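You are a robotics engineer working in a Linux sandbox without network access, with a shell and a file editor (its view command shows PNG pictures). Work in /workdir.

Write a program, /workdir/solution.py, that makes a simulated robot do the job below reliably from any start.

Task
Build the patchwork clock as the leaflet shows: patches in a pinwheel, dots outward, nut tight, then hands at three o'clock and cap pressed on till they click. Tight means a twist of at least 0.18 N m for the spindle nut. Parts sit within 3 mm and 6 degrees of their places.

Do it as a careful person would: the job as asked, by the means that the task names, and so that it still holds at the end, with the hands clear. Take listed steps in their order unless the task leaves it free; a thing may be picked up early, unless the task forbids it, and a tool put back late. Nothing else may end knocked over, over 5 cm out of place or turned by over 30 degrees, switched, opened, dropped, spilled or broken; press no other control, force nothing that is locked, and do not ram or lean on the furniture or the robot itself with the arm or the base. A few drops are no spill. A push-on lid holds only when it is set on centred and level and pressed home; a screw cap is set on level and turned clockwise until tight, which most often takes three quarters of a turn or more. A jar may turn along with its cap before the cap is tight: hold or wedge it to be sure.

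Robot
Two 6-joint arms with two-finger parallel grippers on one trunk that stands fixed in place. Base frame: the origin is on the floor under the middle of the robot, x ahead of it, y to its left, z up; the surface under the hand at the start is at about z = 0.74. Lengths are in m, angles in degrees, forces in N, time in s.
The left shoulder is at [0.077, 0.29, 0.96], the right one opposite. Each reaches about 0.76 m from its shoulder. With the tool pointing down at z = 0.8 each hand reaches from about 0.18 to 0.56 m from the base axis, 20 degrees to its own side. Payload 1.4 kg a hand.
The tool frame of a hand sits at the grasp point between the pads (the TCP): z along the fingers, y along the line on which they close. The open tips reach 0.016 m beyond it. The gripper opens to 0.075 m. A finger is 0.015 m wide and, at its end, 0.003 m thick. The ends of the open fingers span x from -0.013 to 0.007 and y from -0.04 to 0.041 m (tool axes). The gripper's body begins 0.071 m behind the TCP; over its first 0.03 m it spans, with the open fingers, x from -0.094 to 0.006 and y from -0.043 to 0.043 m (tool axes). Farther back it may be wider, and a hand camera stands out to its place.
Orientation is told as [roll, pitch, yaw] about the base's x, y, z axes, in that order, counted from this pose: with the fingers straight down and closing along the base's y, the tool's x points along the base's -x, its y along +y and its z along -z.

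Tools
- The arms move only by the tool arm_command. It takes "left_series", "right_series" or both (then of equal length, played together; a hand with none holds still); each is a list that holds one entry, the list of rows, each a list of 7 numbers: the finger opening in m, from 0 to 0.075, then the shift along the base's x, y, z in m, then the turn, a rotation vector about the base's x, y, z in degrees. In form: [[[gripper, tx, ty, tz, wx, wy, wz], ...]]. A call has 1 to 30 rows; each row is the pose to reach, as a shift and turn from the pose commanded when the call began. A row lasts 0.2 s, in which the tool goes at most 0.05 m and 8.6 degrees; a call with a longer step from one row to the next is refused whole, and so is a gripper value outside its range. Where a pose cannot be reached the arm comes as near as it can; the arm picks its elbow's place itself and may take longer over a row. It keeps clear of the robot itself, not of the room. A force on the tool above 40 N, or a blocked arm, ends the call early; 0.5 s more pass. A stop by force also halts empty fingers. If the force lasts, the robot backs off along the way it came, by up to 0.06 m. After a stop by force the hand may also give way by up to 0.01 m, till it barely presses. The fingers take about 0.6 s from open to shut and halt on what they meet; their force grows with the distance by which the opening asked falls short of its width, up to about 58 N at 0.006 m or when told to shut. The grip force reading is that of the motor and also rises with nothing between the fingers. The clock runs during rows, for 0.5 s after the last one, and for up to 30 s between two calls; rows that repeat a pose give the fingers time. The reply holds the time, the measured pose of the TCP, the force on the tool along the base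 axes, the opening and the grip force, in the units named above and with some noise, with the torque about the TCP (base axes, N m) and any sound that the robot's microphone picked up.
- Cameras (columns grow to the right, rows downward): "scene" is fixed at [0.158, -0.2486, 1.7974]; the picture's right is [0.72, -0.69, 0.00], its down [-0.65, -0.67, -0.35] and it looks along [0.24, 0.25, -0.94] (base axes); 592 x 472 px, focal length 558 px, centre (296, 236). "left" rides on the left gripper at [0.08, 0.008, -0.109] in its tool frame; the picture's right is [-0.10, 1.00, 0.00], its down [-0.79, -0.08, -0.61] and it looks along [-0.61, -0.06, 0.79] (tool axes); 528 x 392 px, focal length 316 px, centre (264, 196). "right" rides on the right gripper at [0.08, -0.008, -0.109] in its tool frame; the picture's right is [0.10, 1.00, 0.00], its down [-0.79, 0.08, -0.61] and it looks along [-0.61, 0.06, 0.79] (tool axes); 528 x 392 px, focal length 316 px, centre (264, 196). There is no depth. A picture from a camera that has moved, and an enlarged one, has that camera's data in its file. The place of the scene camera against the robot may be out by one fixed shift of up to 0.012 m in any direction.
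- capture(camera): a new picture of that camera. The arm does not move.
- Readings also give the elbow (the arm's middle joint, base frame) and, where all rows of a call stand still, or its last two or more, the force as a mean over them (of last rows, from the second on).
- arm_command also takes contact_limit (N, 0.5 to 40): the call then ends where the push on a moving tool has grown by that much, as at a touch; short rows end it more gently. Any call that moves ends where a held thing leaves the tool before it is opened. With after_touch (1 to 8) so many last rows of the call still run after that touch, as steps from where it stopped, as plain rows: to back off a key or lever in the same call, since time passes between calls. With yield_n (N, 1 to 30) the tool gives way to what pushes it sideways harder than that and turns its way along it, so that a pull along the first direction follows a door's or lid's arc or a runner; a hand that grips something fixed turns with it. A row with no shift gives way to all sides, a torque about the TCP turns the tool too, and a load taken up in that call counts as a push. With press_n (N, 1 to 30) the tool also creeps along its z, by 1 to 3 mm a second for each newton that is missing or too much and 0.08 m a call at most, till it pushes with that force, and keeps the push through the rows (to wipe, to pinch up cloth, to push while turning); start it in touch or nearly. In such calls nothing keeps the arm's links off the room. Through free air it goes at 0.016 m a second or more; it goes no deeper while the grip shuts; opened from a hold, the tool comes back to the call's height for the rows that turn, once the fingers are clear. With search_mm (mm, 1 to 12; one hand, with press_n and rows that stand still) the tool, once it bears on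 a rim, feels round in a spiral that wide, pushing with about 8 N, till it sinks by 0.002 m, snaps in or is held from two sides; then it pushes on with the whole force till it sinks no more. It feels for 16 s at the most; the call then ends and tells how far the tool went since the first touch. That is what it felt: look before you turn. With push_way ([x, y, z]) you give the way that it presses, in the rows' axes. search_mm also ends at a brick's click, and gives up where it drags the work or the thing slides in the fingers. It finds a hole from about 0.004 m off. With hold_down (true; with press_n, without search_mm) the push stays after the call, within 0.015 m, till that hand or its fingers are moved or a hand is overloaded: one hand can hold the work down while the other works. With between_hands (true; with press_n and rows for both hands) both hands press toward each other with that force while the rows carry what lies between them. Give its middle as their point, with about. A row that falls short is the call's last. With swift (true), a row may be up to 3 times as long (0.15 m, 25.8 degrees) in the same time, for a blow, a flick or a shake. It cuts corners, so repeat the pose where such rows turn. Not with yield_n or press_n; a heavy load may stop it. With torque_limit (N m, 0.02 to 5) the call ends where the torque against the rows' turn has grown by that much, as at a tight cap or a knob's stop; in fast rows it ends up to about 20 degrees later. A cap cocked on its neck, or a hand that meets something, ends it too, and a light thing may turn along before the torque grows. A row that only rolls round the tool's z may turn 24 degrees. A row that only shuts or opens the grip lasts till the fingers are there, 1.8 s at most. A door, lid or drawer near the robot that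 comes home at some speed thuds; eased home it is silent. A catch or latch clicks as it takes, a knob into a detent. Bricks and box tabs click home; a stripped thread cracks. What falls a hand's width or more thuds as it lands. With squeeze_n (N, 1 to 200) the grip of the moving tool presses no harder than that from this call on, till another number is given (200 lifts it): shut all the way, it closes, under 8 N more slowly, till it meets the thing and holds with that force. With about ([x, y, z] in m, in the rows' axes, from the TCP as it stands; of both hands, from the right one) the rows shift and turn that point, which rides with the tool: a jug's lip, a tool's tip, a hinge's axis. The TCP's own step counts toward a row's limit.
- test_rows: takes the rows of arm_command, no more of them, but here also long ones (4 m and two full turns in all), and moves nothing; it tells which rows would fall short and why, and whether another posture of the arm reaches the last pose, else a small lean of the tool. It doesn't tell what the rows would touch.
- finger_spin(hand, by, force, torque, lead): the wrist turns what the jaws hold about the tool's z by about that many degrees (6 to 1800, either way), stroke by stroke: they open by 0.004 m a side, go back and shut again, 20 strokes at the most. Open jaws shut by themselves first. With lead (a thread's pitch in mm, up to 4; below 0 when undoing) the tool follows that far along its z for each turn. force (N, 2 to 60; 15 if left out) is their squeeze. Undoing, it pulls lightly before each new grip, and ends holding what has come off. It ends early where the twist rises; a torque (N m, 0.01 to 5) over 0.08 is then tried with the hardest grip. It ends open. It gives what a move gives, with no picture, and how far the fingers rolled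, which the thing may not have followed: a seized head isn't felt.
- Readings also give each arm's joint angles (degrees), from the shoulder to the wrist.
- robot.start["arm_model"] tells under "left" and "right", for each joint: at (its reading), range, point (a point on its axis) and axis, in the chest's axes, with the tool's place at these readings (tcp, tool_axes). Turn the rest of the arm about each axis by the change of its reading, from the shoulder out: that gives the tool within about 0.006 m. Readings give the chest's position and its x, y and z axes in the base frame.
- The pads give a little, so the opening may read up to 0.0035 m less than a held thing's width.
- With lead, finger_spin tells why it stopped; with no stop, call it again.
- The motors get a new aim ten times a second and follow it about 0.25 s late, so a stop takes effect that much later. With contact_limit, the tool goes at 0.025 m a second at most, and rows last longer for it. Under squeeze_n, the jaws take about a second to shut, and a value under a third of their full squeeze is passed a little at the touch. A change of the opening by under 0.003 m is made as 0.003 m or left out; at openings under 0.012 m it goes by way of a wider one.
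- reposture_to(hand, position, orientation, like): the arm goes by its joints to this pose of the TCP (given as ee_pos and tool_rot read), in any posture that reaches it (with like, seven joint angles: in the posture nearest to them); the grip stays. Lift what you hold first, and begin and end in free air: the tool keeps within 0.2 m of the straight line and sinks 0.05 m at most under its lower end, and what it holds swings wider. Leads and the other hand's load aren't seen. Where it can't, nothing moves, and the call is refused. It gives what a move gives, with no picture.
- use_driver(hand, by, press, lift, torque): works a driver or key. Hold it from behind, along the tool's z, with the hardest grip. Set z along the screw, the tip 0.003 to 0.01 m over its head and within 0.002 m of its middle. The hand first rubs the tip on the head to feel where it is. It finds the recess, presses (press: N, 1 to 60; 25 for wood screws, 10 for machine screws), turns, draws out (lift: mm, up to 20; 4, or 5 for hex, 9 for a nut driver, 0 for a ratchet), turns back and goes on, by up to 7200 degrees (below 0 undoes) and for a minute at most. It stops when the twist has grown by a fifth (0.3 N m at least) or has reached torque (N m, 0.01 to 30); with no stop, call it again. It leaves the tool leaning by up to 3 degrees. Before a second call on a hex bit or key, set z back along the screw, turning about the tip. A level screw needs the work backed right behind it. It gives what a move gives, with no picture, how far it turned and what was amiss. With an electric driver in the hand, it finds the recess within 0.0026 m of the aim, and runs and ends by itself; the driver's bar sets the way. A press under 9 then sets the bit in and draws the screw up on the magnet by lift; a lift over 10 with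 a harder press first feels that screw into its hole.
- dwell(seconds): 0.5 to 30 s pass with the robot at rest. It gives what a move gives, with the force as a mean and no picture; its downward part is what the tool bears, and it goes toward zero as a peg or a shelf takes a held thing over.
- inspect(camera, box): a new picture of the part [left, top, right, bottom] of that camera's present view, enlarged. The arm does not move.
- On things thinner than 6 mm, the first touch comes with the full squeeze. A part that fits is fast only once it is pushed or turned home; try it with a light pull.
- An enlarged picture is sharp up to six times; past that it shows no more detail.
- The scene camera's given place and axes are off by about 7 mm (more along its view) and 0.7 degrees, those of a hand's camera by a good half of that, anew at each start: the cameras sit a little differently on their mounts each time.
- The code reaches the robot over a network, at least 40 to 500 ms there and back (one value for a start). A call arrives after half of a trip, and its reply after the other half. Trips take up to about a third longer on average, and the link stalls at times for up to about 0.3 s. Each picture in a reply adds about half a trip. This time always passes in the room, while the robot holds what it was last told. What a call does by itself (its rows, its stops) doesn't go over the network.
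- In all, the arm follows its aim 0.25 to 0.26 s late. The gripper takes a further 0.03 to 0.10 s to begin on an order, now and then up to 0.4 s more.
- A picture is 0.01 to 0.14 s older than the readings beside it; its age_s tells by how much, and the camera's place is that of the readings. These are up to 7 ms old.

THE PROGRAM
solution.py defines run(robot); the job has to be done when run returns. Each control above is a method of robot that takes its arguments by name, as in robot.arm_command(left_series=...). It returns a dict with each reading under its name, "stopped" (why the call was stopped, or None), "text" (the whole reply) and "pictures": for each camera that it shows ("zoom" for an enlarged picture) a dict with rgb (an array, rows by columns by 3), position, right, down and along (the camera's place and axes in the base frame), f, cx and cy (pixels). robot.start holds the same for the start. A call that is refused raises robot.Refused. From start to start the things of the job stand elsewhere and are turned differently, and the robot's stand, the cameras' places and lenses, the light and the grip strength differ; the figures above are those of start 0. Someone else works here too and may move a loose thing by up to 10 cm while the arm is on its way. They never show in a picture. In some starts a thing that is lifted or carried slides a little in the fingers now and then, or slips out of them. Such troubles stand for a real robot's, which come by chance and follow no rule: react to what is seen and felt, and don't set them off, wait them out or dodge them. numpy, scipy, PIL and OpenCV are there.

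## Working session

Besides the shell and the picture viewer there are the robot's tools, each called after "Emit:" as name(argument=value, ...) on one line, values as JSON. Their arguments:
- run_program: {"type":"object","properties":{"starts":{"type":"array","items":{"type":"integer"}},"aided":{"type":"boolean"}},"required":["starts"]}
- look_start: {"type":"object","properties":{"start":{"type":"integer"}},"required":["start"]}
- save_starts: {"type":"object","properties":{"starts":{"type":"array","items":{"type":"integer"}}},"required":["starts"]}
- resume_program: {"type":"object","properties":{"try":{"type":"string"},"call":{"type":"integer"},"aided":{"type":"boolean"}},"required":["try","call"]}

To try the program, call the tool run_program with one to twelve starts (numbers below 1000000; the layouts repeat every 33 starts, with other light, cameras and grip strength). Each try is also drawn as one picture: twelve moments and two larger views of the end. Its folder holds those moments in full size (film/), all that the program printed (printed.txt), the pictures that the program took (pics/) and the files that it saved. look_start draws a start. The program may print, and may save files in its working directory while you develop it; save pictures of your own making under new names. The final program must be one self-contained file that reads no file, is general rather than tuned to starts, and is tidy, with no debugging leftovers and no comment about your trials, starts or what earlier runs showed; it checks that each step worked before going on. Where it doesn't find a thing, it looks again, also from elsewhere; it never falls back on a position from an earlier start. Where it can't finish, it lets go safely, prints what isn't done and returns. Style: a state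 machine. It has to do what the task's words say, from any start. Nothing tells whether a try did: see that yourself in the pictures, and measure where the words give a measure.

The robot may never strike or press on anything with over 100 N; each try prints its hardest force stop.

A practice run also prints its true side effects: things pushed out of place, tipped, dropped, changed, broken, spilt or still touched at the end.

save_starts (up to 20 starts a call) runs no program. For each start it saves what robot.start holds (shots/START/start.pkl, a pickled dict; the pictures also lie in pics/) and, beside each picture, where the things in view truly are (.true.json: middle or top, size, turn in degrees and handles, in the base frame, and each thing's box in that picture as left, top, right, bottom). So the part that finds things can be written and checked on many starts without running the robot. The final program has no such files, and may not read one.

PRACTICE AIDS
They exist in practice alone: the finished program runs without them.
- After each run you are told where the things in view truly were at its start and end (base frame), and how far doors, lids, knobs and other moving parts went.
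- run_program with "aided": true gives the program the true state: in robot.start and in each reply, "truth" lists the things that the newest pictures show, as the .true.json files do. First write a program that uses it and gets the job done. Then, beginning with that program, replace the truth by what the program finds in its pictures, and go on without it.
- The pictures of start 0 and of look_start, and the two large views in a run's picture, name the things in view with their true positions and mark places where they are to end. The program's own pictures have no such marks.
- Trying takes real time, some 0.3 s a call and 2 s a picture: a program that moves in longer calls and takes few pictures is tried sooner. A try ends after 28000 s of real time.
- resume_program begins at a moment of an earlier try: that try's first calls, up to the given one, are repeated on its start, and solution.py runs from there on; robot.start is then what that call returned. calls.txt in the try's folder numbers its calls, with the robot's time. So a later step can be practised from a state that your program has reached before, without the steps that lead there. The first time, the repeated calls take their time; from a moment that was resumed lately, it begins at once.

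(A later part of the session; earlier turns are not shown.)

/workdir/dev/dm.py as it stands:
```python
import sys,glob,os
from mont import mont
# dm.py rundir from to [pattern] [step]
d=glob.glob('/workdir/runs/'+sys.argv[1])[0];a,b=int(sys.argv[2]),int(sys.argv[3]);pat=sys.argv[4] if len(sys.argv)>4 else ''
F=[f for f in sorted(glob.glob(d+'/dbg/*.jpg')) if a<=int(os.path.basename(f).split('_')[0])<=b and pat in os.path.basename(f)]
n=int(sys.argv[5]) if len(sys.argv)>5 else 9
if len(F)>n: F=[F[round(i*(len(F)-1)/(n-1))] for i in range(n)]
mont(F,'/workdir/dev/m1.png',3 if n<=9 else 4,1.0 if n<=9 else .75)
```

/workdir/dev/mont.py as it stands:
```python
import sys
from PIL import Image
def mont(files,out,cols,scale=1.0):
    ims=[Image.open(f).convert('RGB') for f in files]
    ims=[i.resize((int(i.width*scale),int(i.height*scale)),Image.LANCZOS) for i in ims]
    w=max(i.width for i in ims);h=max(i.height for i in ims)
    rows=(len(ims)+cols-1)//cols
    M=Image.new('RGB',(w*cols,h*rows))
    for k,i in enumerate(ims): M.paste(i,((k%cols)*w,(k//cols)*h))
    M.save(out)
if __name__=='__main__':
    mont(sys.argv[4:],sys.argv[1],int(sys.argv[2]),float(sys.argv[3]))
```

```bash
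cd /workdir && cat src/e_world.py
```

```text
from d_arm import *  #DEV


# ---------------------------------------------------------------- the parts and the bench

SNAPPING = ("hand", "cap")
FASTENED = ("nut", *SNAPPING)
PASSED = 1.6  # how far below a ledge a part must be seen to count as past it
POCKET_LEDGES = {"strip": [(6.0, 0.4)], "patch": [(8.4, 1.2), (6.0, 0.4)]}
FAIR, SURE = 0.72, 0.8  # the scores from which a sighting is acted on, and is not doubted
TUMBLED = 52.0  # the tilt from which a part has to be set upright first
PLAY = {"patch": np.array([0.5, 0.5, 0.15, 0.3, 0.3, 1.2]), "nut": np.array([0.2, 0.2, 0.4, 3, 3, 90])}


class Part:
    """A part, where it is (None while that is unknown) and how it is gripped and seated."""

    def __init__(self, kind, name, shape, seats, tips, hole=0.0, symmetry=360):
        self.kind, self.name, self.shape = kind, name, shape
        self.seats = seats          # poses in the clock's frame, any of which will do
        self.tips = tips            # height of the fingertips over its origin
        self.symmetry = symmetry    # the turn after which it looks the same; 0 if it is round
        self.on_spindle = hole > 0
        # The heights over its seat at which it can catch on the way down, each with the play it has there.
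        self.ledges = [(top - seats[0][2, 3], hole - radius) for top, radius in SPINDLE_STEPS
                       if 0 < hole - radius < (5 if top == SPINDLE_TOP else 2.5)] or POCKET_LEDGES[kind]
        self.body = shape.pieces[-1].corners
        self.hub = self.body.mean(0)
        self.foot = shape.corners[:, 2].min()
        self.T = self.seat = self.last_seen = None
        self.belief, self.askew, self.failed_grasps = 0.0, False, []
        self.attempts = self.searches = self.relays = self.fastenings = 0

    def above(self, seat, height=None):
        """A pose on the way down to a seat; without a height, one that is clear of the spindle."""
        if height is None:
            height = SPINDLE_TOP + 16 - seat[2, 3] - self.foot
        return shifted(seat, height * Z + unit(seat[:3, 3] * (1, 1, 0)) * np.clip(height / 2 - 5, 0, 8))

    def next_ledge(self, height):
        return next((ledge for ledge in self.ledges if ledge[0] < height + PASSED), self.ledges[-1])

    def sits(self, T, seat, eye):
        """Whether a pose that is seen from a point, both in the clock's frame, is that of a seat but for its turn."""
        shift, sight = (T - seat)[:3, 3], unit(T[:3, 3] - eye)
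        shift -= sight * np.clip(shift @ sight, -3, 3)
        return (np.abs(shift) < (1.8, 1.8, 1.2)).all() and tilt_of(T) < (13 if self.on_spindle else 3.5)

    def clamped(self, T, way):
        """What becomes of a pose in the tool's frame when the fingers shut, roughly some way in the part's frame."""
        by_rim = self.kind in FASTENED and abs(way[2]) < 0.8
        across = unit(way * (1, 1, 0)) if by_rim else np.sign(way) * (np.abs(way) == np.abs(way).max())
        R = turn_onto(T[:3, :3] @ across, Y) @ T[:3, :3]
        return pose(R, apply(T, self.hub) * (1, 0, 1) - R @ self.hub)

    def lies_at(self, T, belief=1.0):
        self.T, self.seat, self.belief = T, None, belief

    def lose(self):
        if self.T is not None:
            self.last_seen = self.T[:3, 3]
        self.lies_at(None, 0.0)

    def resting_rotations(self, tumbled):
        if tumbled:
            leans = [rx(90), rx(180)]
            if self.symmetry == 360:
                leans += [rx(-90), rx(135), rx(-135), ry(90), ry(-90), ry(18), ry(-18), rx(18), rx(-18)]
        elif self.kind == "hand":
            leans = [rx(a) for a in (0, 40, -40, 90, -90, 180)] + [ry(20), ry(-25)]
        else:
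            leans = [rx(a) for a in ((0, 43, -43) if self.kind == "strip" else (0,))]
        return [rz(yaw) @ lean for lean in leans for yaw in range(0, 360 if tumbled else self.symmetry or 1, 10)]

    def turned_like(self, T, other):
        """Of the poses that look the same as T, the one nearest to another."""
        yaw = yaw_of(inv(T) @ other)
        return T @ pose(rz(yaw - wrap(yaw, self.symmetry) if self.symmetry else yaw))

    def upright(self, T):
        """The square and the nut are alike on both faces; a round part is taken to lean along its x."""
        if self.kind in ("square", "nut") and T[2, 2] < 0:
            T = T @ pose(rx(180), 2 * self.shape.middle)
        return T if self.symmetry else T @ pose(rz(math.atan2(T[2, 1], T[2, 0]) / DEG))


def parts_in_order():
    def seats(x, y, z, yaws):
        return [pose(rz(yaw), rz(yaw) @ (x, y, z)) for yaw in yaws]

    quarters, all_round = range(0, 360, 90), range(0, 360, 15)
    return [
        Part("square", "centre square", square_shape(), seats(0, 0, 0, np.add(quarters, 1.5)), 10, 5.65, 90),
        *[Part("strip", f"strip {i + 1}", strip_shape(), seats(PITCH, 0, 0, quarters), 1.5) for i in range(4)],
        *[Part("patch", f"{colour} patch", patch_shape(colour), seats(PITCH, PITCH, 0, [-90 * i]), 9.5)
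          for i, colour in enumerate(("red", "teal", "yellow", "blue"))],
        Part("nut", "nut", nut_shape(), seats(0, 0, 18, all_round), 2, 5.53, 0),
        Part("hand", "hour hand", hand_shape(8.95, 3.88, 32.3, 6.37, 45.85), seats(0, 0, 29, [-90]), 1.5, 3.84),
        Part("hand", "minute hand", hand_shape(7.95, 2.85, 48, 3.9, 67.8), seats(0, 0, 39, [0]), 1.5, 2.86),
        Part("cap", "cap", cap_shape(), seats(0, 0, 49, all_round), 1.5, 1.85, 0),
    ]


class Slab:
    """A level board or bar on which parts lie."""

    def __init__(self, T, half):
        self.T, self.half = T, np.array(half, float)
        across = [np.linspace(-half, half, int(half / 2) + 1) for half in self.half]
        self.skin = apply(T, at_height(np.array(list(itertools.product(*across))), 0))

    def level(self, points, margin):
        inside = (np.abs(apply(inv(self.T), points)[:, :2]) < self.half + margin).all(1)
        return np.where(inside, self.T[2, 3], TABLE)


class Bench:
    """What is known of the things on the table."""

    CELLS = np.mgrid[150:750:2.0, -550:600:2.0, TABLE + 6:TABLE + 7].T[0].swapaxes(0, 1)
    TAB = at_height(np.array(list(itertools.product((97, 101), (-10, -7, 7, 10)))), -7)

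    def __init__(self):
        self.parts, self.clock_shape = parts_in_order(), clock_shape()
        self.clock, self.clock_lost, self.tab_votes = None, True, np.zeros(4)
        self.slabs, self.board_edges = [], np.zeros((2, *self.CELLS.shape[:2]), np.float32)
        self.false_alarms = []

    def bodies(self, but, clock=None):
        """The shapes and poses of the known things but one; the clock may be supposed to be at another pose."""
        clock = self.clock if clock is None else clock
        things = [(part.shape, part.T if part.seat is None else clock @ part.seat) for part in self.parts]
        return [(shape, T) for shape, T in things + [(self.clock_shape, clock)] if T is not None and shape is not but]

    def hulls(self, but, near, clock=None):
        return [hull for shape, T in self.bodies(but, clock) if norm(T[:3, 3] - near) < 150 for hull in shape.hulls(T)]

    def obstacles(self, but=None):
        return np.vstack([apply(T, shape.skin) for shape, T in self.bodies(but)] + [slab.skin for slab in self.slabs])

    def level(self, points, margin=0.0):
        return np.max([np.full(len(points), TABLE)] + [slab.level(points, margin) for slab in self.slabs], axis=0)

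    def over_clock(self, point, margin=0.0):
        return np.abs(apply(inv(self.clock), point)[:2]).max() < 82 + margin

    def near_leaflet(self, points):
        """The leaflet leans back behind the parts board."""
        return (points[:, 0] > self.slabs[1].T[0, 3] + 200 + 0.25 * (points[:, 2] - TABLE)).any()

    def past_leaflet(self, point):
        """How far a point lies past the line from which a thing that is seen there may be a picture in the leaflet."""
        x, y, _ = point - (self.slabs[0].T + self.slabs[1].T)[:3, 3] / 2
        return max(x - 165, 0) * (abs(y) < 250)

    def next_part(self):
        """The leaflet's next part; of the strips, one that may be lying in the others' way comes first."""
        loose = [part for part in self.parts if part.seat is None]
        if loose and loose[0].kind == "strip":
            return min((part for part in loose if part.kind == "strip"),
                       key=lambda part: (part.searches, -2 if part.T is None else -int(self.over_clock(part.T[:3, 3]))))
        return next(iter(loose), None)

    def seated(self, kind):
        return [part for part in self.parts if part.seat is not None and part.kind == kind]

    def free_seats(self, part):
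        taken = [other.seat for other in self.seated("strip") if part.kind == "strip"]
        return [seat for seat in part.seats if all(norm(seat[:3, 3] - T[:3, 3]) > 10 for T in taken)]

    def seat_near(self, part):
        """The free seat in which a part may be sitting already, if any."""
        T = inv(self.clock) @ part.T
        if part.fastenings or part.kind not in FASTENED:
            return next((seat for seat in self.free_seats(part) if norm((seat - T)[:3, 3]) < 8), None)
        return None

    def threaded(self, part, T):
        """Whether the spindle goes through the part at a pose."""
        x, y, z = apply(inv(self.clock), T[:3, 3])
        return part.on_spindle and math.hypot(x, y) < part.body[:, 0].max() - 1 and z < SPINDLE_TOP - 1

    # The clock

    def clock_fit(self, view, clock, slack):
        """Fits the clock near a pose; the patches and the nut that sit on it count within their play."""
        T, seated = inv(view.camera) @ clock, [part for part in self.parts if part.seat is not None]
        things = [(self.clock_shape, np.eye(4), np.zeros(6))]
        things += [(part.shape, part.seat, PLAY[part.kind]) for part in seated if part.kind in PLAY]
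        views = [view.behind(self.hulls(shape, clock[:3, 3], clock)) for shape, _, _ in things]
        for reach in (slack, 2)[:len(things)]:
            fits = [Fit(seen, shape, T @ seat, reach, (reach, 2)) for seen, (shape, seat, _) in zip(views, things)]
            shown = [(fit, play) for fit, (_, _, play) in zip(fits, things) if fit.share_seen > 0.05]
            T = fused(T, [(fit, play) for fit, play in shown if fit.score > 0.5])
        show("clock", *fits)  #DEV
        fits[0].T, fits[0].score = T, np.median([fit.score for fit, _ in shown] or 0)
        return fits[0]

    def adopt_clock(self, fits):
        fit = max((fit for fit in fits if fit.score > 0.55), key=by_score, default=None)
        if fit:
            self.clock, self.clock_lost = levelled(fit.in_room), False
        return fit

    def track_clock(self, view):
        """Looks for the clock where it is thought to be, then anywhere, then on rings round that place."""
        def on_ring(radius, count, slack=5):
            return self.adopt_clock([self.clock_fit(view, shifted(self.clock, shift), slack)
                                     for shift in at_height(circle(radius, count), 0)])

        return on_ring(0, 1, 3) or self.find_clock(view) or on_ring(8, 6) or on_ring(17, 12) or on_ring(26, 18)

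    def find_clock(self, view):
        """Looks for the clock anywhere in a view; it is taken to have turned as little as can be."""
        yaw = 0 if self.clock is None else yaw_of(self.clock)
        return self.adopt_clock(self.clock_fit(view, T @ pose(rz(90 * round(wrap(yaw - yaw_of(T)) / 90))), 4)
                                for T in clock_guesses(view))

    def note_tab(self, fit):
        for quarter in range(4):
            points = apply(fit.in_room @ pose(rz(90 * quarter)), self.TAB)
            self.tab_votes[quarter] += (fit.view.shows(points) * (fit.view.colour_at("red", points) - 0.4)).mean()

    # The boards

    def note_boards(self, view):
        cells = self.CELLS.reshape(-1, 3)
        image = sample(view.image, view.project(apply(inv(view.camera), self.CELLS))) + 10
        rays = unit(apply(inv(view.camera), cells))
        clock = self.clock_shape.pieces[-1].moved(inv(view.camera) @ self.clock)
        seen = (view.shows(cells) & np.isinf(clock.entry(rays, 3))).reshape(image.shape[:2])
        seen = cv2.erode(seen.astype(np.uint8), np.ones((5, 5), np.uint8))
        self.board_edges += edge_field(np.log(image[..., 0]) - 0.7 * np.log(image[..., 2]), seen, 0.02), seen

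    def map_boards(self):
        """The patch board lies left of the clock; the parts board, with a bar along its near side, right of it."""
        field = cv2.GaussianBlur(self.board_edges[0] / (self.board_edges[1] + 0.5), (0, 0), 0.8)
        middles, self.slabs = self.CELLS[80:-80, 80:-80], []
        for half, side in ((100, 1), (115, -1)):
            found = []
            for yaw in range(-20, 21):
                outline = rectangle(half, half) @ rz(yaw)[:2, :2].T / 2 + 80
                drawn = cv2.fillConvexPoly(np.zeros((161, 161), np.float32),
                                           np.rint(outline[:, ::-1] * 8).astype(np.int32), 1, shift=3)
                match = cv2.matchTemplate(field, drawn, cv2.TM_CCORR)
                match *= (middles[..., 1] - self.clock[1, 3]) * side > 80
                found.append((match.max(), yaw, tuple(middles.reshape(-1, 3)[match.argmax()])))
            _, yaw, middle = max(found)
            self.slabs.append(Slab(pose(rz(yaw), middle), (half, half)))
            note("board", max(found)[0], yaw, np.array(middle))  #DEV
        self.slabs.append(Slab(self.slabs[1].T @ pose(p=(-95, 0, 7)), (11, 101)))

    # The loose parts

    def scan(self, arm, wanted=None):
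        """Checks the things that an arm's camera shows, and looks there for the missing ones."""
        view = arm.look()
        eye = view.camera[:3, 3]
        if view.shows(apply(self.clock, RIM_DOTS)).sum() >= 4 and angle(eye - self.clock[:3, 3], Z) < 62:
            self.track_clock(view)
        for part in self.parts:
            if part.T is not None and view.shows(apply(part.T, part.shape.corners)).all():
                behind = view.behind(self.hulls(part.shape, part.T[:3, 3]))
                fit = followed(behind, part.shape, part.T, 12)
                if fit.score < 0.4 and fit.share_seen > 0.8 and angle(eye - part.T[:3, 3], Z) < 65:
                    note("lost", part.name, fit.score)  #DEV
                    part.lose()
        for colour in dict.fromkeys(part.shape.colour for part in self.sought()):
            tumbled = wanted is not None and wanted.shape.colour == colour
            area = np.prod(np.ptp(self.sought(colour)[0].shape.corners, axis=0)[:2])
            places = [place for place in spots(view, colour, TABLE + 14, 0.07 * area, 2.5 * area)
                      if on_bench(place) and self.past_leaflet(place) < 45 and not self.explained(view, place, colour)]
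            for place in sorted(places, key=self.past_leaflet)[:6]:
                raised = eye + (place - eye) * (CLOCK_FLOOR + 22 - eye[2]) / (place[2] - eye[2])
                for spot in [raised] * int(self.over_clock(raised, 10)) + [place]:
                    if self.sought(colour) and not self.explained(view, spot, colour):
                        self.identify(arm, spot, self.sought(colour), tumbled)
        show("scan", view=view)  #DEV

    def close_look(self, arm, part, T, slack, spread=(4, 4)):
        """Fits a part near a pose in an enlarged picture."""
        view = arm.zoom(apply(T, part.shape.corners), 6 + slack).behind(self.hulls(part.shape, T[:3, 3]))
        fit = followed(view, part.shape, T, slack, spread)
        if fit.score < 0.55 or fit.body_score < 0.3 or slack > 2:
            fit = polished(fit)
        show(part.name, fit)  #DEV
        return fit

    def recheck_round(self, arm, part, sighted):
        """Maps a part and its neighbours anew; the shift that they have in common is the arm's own error."""
        seen = {part: sighted}
        for other in self.parts:
            if other is not part and other.T is not None:
                T = shifted(other.T, (sighted - part.T)[:3, 3])
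                corners = apply(T, other.shape.corners)
                if norm(corners - sighted[:3, 3], axis=1).min() < 60 and arm.shows(corners).mean() > 0.7:
                    fit = self.close_look(arm, other, T, 5)
                    if fit.score > 0.55:
                        seen[other] = other.turned_like(fit.in_room, T)
                    elif fit.score < 0.3 and fit.share_seen > 0.7:
                        note("lost near", other.name, fit.score)  #DEV
                        other.lose()
        drift = np.median([(T - each.T)[:3, 3] for each, T in seen.items()], axis=0)
        for each, T in seen.items():
            each.T = self.rested(each, shifted(T, -drift))

    def sought(self, colour=None):
        """The parts that are missing or in doubt, the most doubtful first."""
        return sorted((part for part in self.parts if part.seat is None and part.belief < SURE
                       and colour in (None, part.shape.colour)), key=lambda part: part.belief)

    def explained(self, view, place, colour):
        """Whether a spot of colour belongs to a thing that is known already."""
        hulls = [Hull(apply(T, shape.corners)) for shape, T in self.bodies(self.clock_shape)
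                 if shape.colour == colour or not self.over_clock(T[:3, 3])]
        hulls += self.clock_shape.hulls(self.clock)[:1]
        into_camera = inv(view.camera)
        ray = unit(apply(into_camera, place))[None]
        return np.isfinite(first_hit([hull.moved(into_camera) for hull in hulls], ray, 2))[0]

    def identify(self, arm, place, candidates, tumbled):
        """Takes a close look at a place and records the candidate that lies there, if any."""
        view = arm.zoom(place[None], 0.75 * max(part.shape.span for part in candidates) + 6)
        found = []
        for part in {part.shape.span: part for part in reversed(candidates)}.values():
            behind = view.behind(self.hulls(part.shape, place))
            for lean in {False, tumbled}:
                starts = guesses(view, part.shape, place, part.resting_rotations(lean))
                fits = [Fit(behind, part.shape, T, 3) for T in starts[:8 if lean or part.kind == "hand" else 3]]
                fit = max(fits, key=lambda fit: fit.score + 2 * self.credit(part, fit))
                if fit.score > 0.3:
                    fit = polished(right_way_up(fit))
                    found.append((self.credit(part, fit) - 0.05 * lean, fit, part))
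                    keep(f"identify {part.name} {lean}", view=fit.view, T=fit.T, belief=found[-1][0], index=self.parts.index(part))  #DEV
                    note("identify", part.name, lean, fit.score, fit.body_score, fit.share_seen, found[-1][0], fit.in_room[:3, 3], tilt_of(fit.in_room))  #DEV
        belief, fit, part = max(found, key=lambda entry: entry[0], default=(0, None, None))
        show("identify " + candidates[0].name, *[fit] if fit else [], view=view)  #DEV
        if belief > 0.5 and belief > part.belief + 0.08:
            part.lies_at(self.rested(part, part.upright(fit.in_room)), belief)

    def credit(self, part, fit):
        """A fit's score, lessened by what speaks against the part lying so."""
        T, place = fit.in_room, fit.in_room[:3, 3]
        height = apply(T, part.shape.corners)[:, 2].min() - TABLE
        highest = 62 + 25 * self.threaded(part, T) if self.over_clock(place, 10) else 22
        edge_on = part.kind in ("nut", "hand") and part.shape.edge_on(fit.T)
        faint = part.kind == "hand" and fit.standout < 0.25 and not fit.outlines_blade
        hidden = fit.share_seen < (0.45 if part.searches else 0.7)
        taken = any(shape.colour == part.shape.colour and norm(other[:3, 3] - place) < 7
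                    for shape, other in self.bodies(part.shape))
        if not -14 < height < highest or edge_on or faint or hidden or taken:
            return 0.0
        alarms = sum(kind == part.kind and norm((place - other)[:2]) < 25 for kind, other in self.false_alarms)
        propped = tilt_of(T) > TUMBLED and abs(wrap(tilt_of(T), 90)) > 10
        doubts = min(alarms, 2) + propped + 2 * fit.lacks_print + self.past_leaflet(place) / 15
        return min(fit.score, fit.body_score + 0.2) - 0.1 * doubts

    def doubt(self, part):
        """Drops a part from the map, and notes that its place may have been a false alarm."""
        self.false_alarms.append((part.kind, part.T[:3, 3]))
        part.lose()

    def rested(self, part, T):
        """A seen pose, moved up or down until the part rests on what is under it."""
        if tilt_of(T) < (10 if part.kind == "cap" else 4):
            T = pose(turn_onto(T[:3, 2], Z) @ T[:3, :3], T[:3, 3])
        if self.over_clock(T[:3, 3], 10):
            return T
        points = apply(T, part.shape.skin)
        rises = [(self.level(points, margin) - points[:, 2]).max() for margin in (-5, 5)]
        return shifted(T, Z * np.clip(np.clip(0, *rises), -7, 14))
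```

```bash
cd /workdir && dev/tr 053_start158 639 720 '' 200 | head -70; cd dev && python3 dm.py 053_start158 640 670 '' 12
```

```text
[639] STATE recover t 0.00
[640] KEY left_mean force [0.18, -0.31, -0.14]
[640] KEY right_mean force [0.05, -0.27, -0.02]
[640] KEY right joints allow a turn about the tool's z of [150.0, -90.0]
[640] STATE choose t 722.80
[640] TRUE square 0.00 clock -90.00 strip 3 before choose
[640] PART strip 3 2
[640] STATE find t 722.80
[644] identify strip 3 False 0.47 0.47 0.74 0.00 [435.43 -115.63 809.62] 56.70
[644] identify strip 3 True 0.57 0.57 0.96 0.22 [448.97 -110.35 796.11] 145.11
[646] identify strip 3 False 0.74 0.74 1.00 0.74 [407.02 -23.67 774.08] 4.47
[646] identify strip 3 True 0.73 0.73 1.00 0.68 [407.02 -23.69 774.09] 4.46
[648] identify strip 3 False 0.72 0.72 1.00 0.72 [407.03 -23.6 774.02] 4.46
[648] identify strip 3 True 0.72 0.72 1.00 0.67 [406.97 -23.72 774.13] 4.59
[650] identify strip 3 False 0.72 0.72 0.40 0.00 [467.7 -102.08 768.48] 24.87
[650] identify strip 3 True 0.66 0.66 0.73 0.31 [463.21 -98.71 776.23] 155.15
[650] STATE verify t 726.60
[650] STATE plan t 726.60
[650] STATE review t 726.60
[654] RESULT centre square True 0.58 0.59 [1.76 0.33 -2.03 0.73 -1.36 -1.78]
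[655] RESULT strip 1 True 0.92 0.38 [0.12 0.2 -0.72 0.25 -0.6 0.03]
[656] RESULT strip 2 True 0.88 0.84 [-0.13 -0.08 0.86 0.26 1.3 0.04]
[656] STATE choose t 733.40
[656] PART strip 3 3
[656] STATE verify t 733.40
[656] STATE plan t 733.40
[656] plan right 1.35 open 38.80 [10.42 0.37 20.38] q [37.84 51.99 70.75 53.14 -0.43 -39.28] pitch 6.00
[656] STATE approach t 733.40
[660] approach 0.90 [0. 7.42 -3.09 2.52 -3.69 -3.29] [-0. 0. -0. -1.27 1.98 -0.] 6.58
[661] STATE choose t 740.20
[661] PART strip 3 4
[661] STATE verify t 740.20
[661] STATE plan t 740.20
[661] plan right 8.12 open 38.60 [0.26 0. 17.89] q [38.13 51.15 73.39 47.83 -1.83 -42.85] pitch 6.00
[661] STATE approach t 740.20
[665] approach 0.90 [1.5 0.46 -1.44 -0. -0. -0.16] [-0. 0. -0.08 0.78 0.81 0.] 4.46
[665] STATE pick t 743.40
[667] steer [-1.59 -0.69 -1.15 -0.16 -0.07 0.22]
[669] steer [0.61 0.67 -1.96 0.09 -0.57 0.21]
[671] steer [-0.03 -0.29 -2.32 -0.08 -0.15 0.08]
[673] steer [0.56 0.35 1.15 0.11 -0.37 0.1]
[675] steer [-1.28 -0.79 0.32 -0.22 0.03 0.08]
[677] steer [-0.15 -0.78 0.05 -0.24 -0.24 0.05]
[680] held 0.84 0.71 [-0.18 0.07 0.08 -0.36 -0.07 -0.41] w 21.60
[680] STATE carry t 758.30
[680] TRUE square -1.00 clock -90.00 strip 3 before carry
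[680] seating right 0.07 open 39.08 [-0. -40.5 0.]
[680] STATE bring t 758.30
[683] held 0.93 0.71 [-0.07 -0.03 -0.07 0.02 -0.48 0.08] w 21.60
[685] held 0.92 0.71 [-0.03 0. 0.02 -0.06 -0.02 0.] w 21.60
[685] STATE align t 764.60
[685] seat [2.06 6.31 -80.1 -0.36 0.2 0.28] ledge 6.00 gap 74.10 aside 2.96 F [-1. 0.1 0.3]
[687] seat [-3.42 4.16 -30.06 -0.52 0.74 -0.63] ledge 6.00 gap 24.06 aside 4.01 F [-3.4 -3.2 0.]
[689] seat [-0.44 6.78 -30.17 0.01 0.04 -0.63] ledge 6.00 gap 24.17 aside 0.72 F [-0.1 -0.1 0.]
[691] seat [-3.53 3.57 -20.46 -0.14 0.48 0.7] ledge 6.00 gap 14.46 aside 2.72 F [-1.8 -2. 1.5]
[693] seat [-3.43 3.58 -20.45 -0.15 0.34 0.04] ledge 6.00 gap 14.45 aside 2.62 F [-2. -2.1 0.1]
[695] held 0.61 0.71 [-0.09 0.01 0.07 0.14 -0.11 -0.08] w 21.60
[696] seat [-3.38 3.48 -20.37 -0.26 0.48 -0.03] ledge 6.00 gap 14.37 aside 2.59 F [0.9 1.7 0.6]
[698] held 0.71 0.71 [-0.25 0.03 0.36 -0.23 -0.12 0.13] w 21.60
[699] seat [-0.47 5.15 -20.34 -0.03 -0.4 0.07] ledge 6.00 gap 14.34 aside 0.89 F [2.3 2. -0.4]
[701] seat [-4.98 0.22 -20.21 0.01 0.82 0.46] ledge 6.00 gap 14.21 aside 5.77 F [3.8 2.7 3.]
[703] seat [-4.87 0.25 -20.19 -0.11 0.65 -0.28] ledge 6.00 gap 14.19 aside 5.67 F [4.4 3.2 2.6]
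[705] held 0.68 0.71 [0.04 -0.05 -0.06 0.48 0.11 -0.14] w 21.60
[706] seat [-4.86 0.46 -20.26 -0.11 1.02 -0.3] ledge 6.00 gap 14.26 aside 5.55 F [-1.1 -0.6 1.5]
[708] held 0.68 0.71 [-0.27 0.02 0.34 0.1 -0.15 -0.03] w 21.60
[709] seat [-4.7 0.53 -20.14 -0.5 0.86 -0.19] ledge 6.00 gap 14.14 aside 5.33 F [0.1 -0.3 2.]
[711] held 0.82 0.71 [-0.01 -0.01 0.04 0.08 0.09 0.07] w 21.60
[712] seat [1.61 5.91 -20.54 0.77 -0.43 -0.11] ledge 6.00 gap 14.54 aside 2.94 F [3.1 1.4 -0.3]
[714] seat [-0.76 4.19 -20.04 0.38 0.07 -0.11] ledge 6.00 gap 14.04 aside 0.23 F [3.8 1.7 2.1]
[716] seat [-3.2 1.79 -19.97 0.07 0.46 0.72] ledge 6.00 gap 13.97 aside 3.31 F [5.6 2.9 5.1]
```

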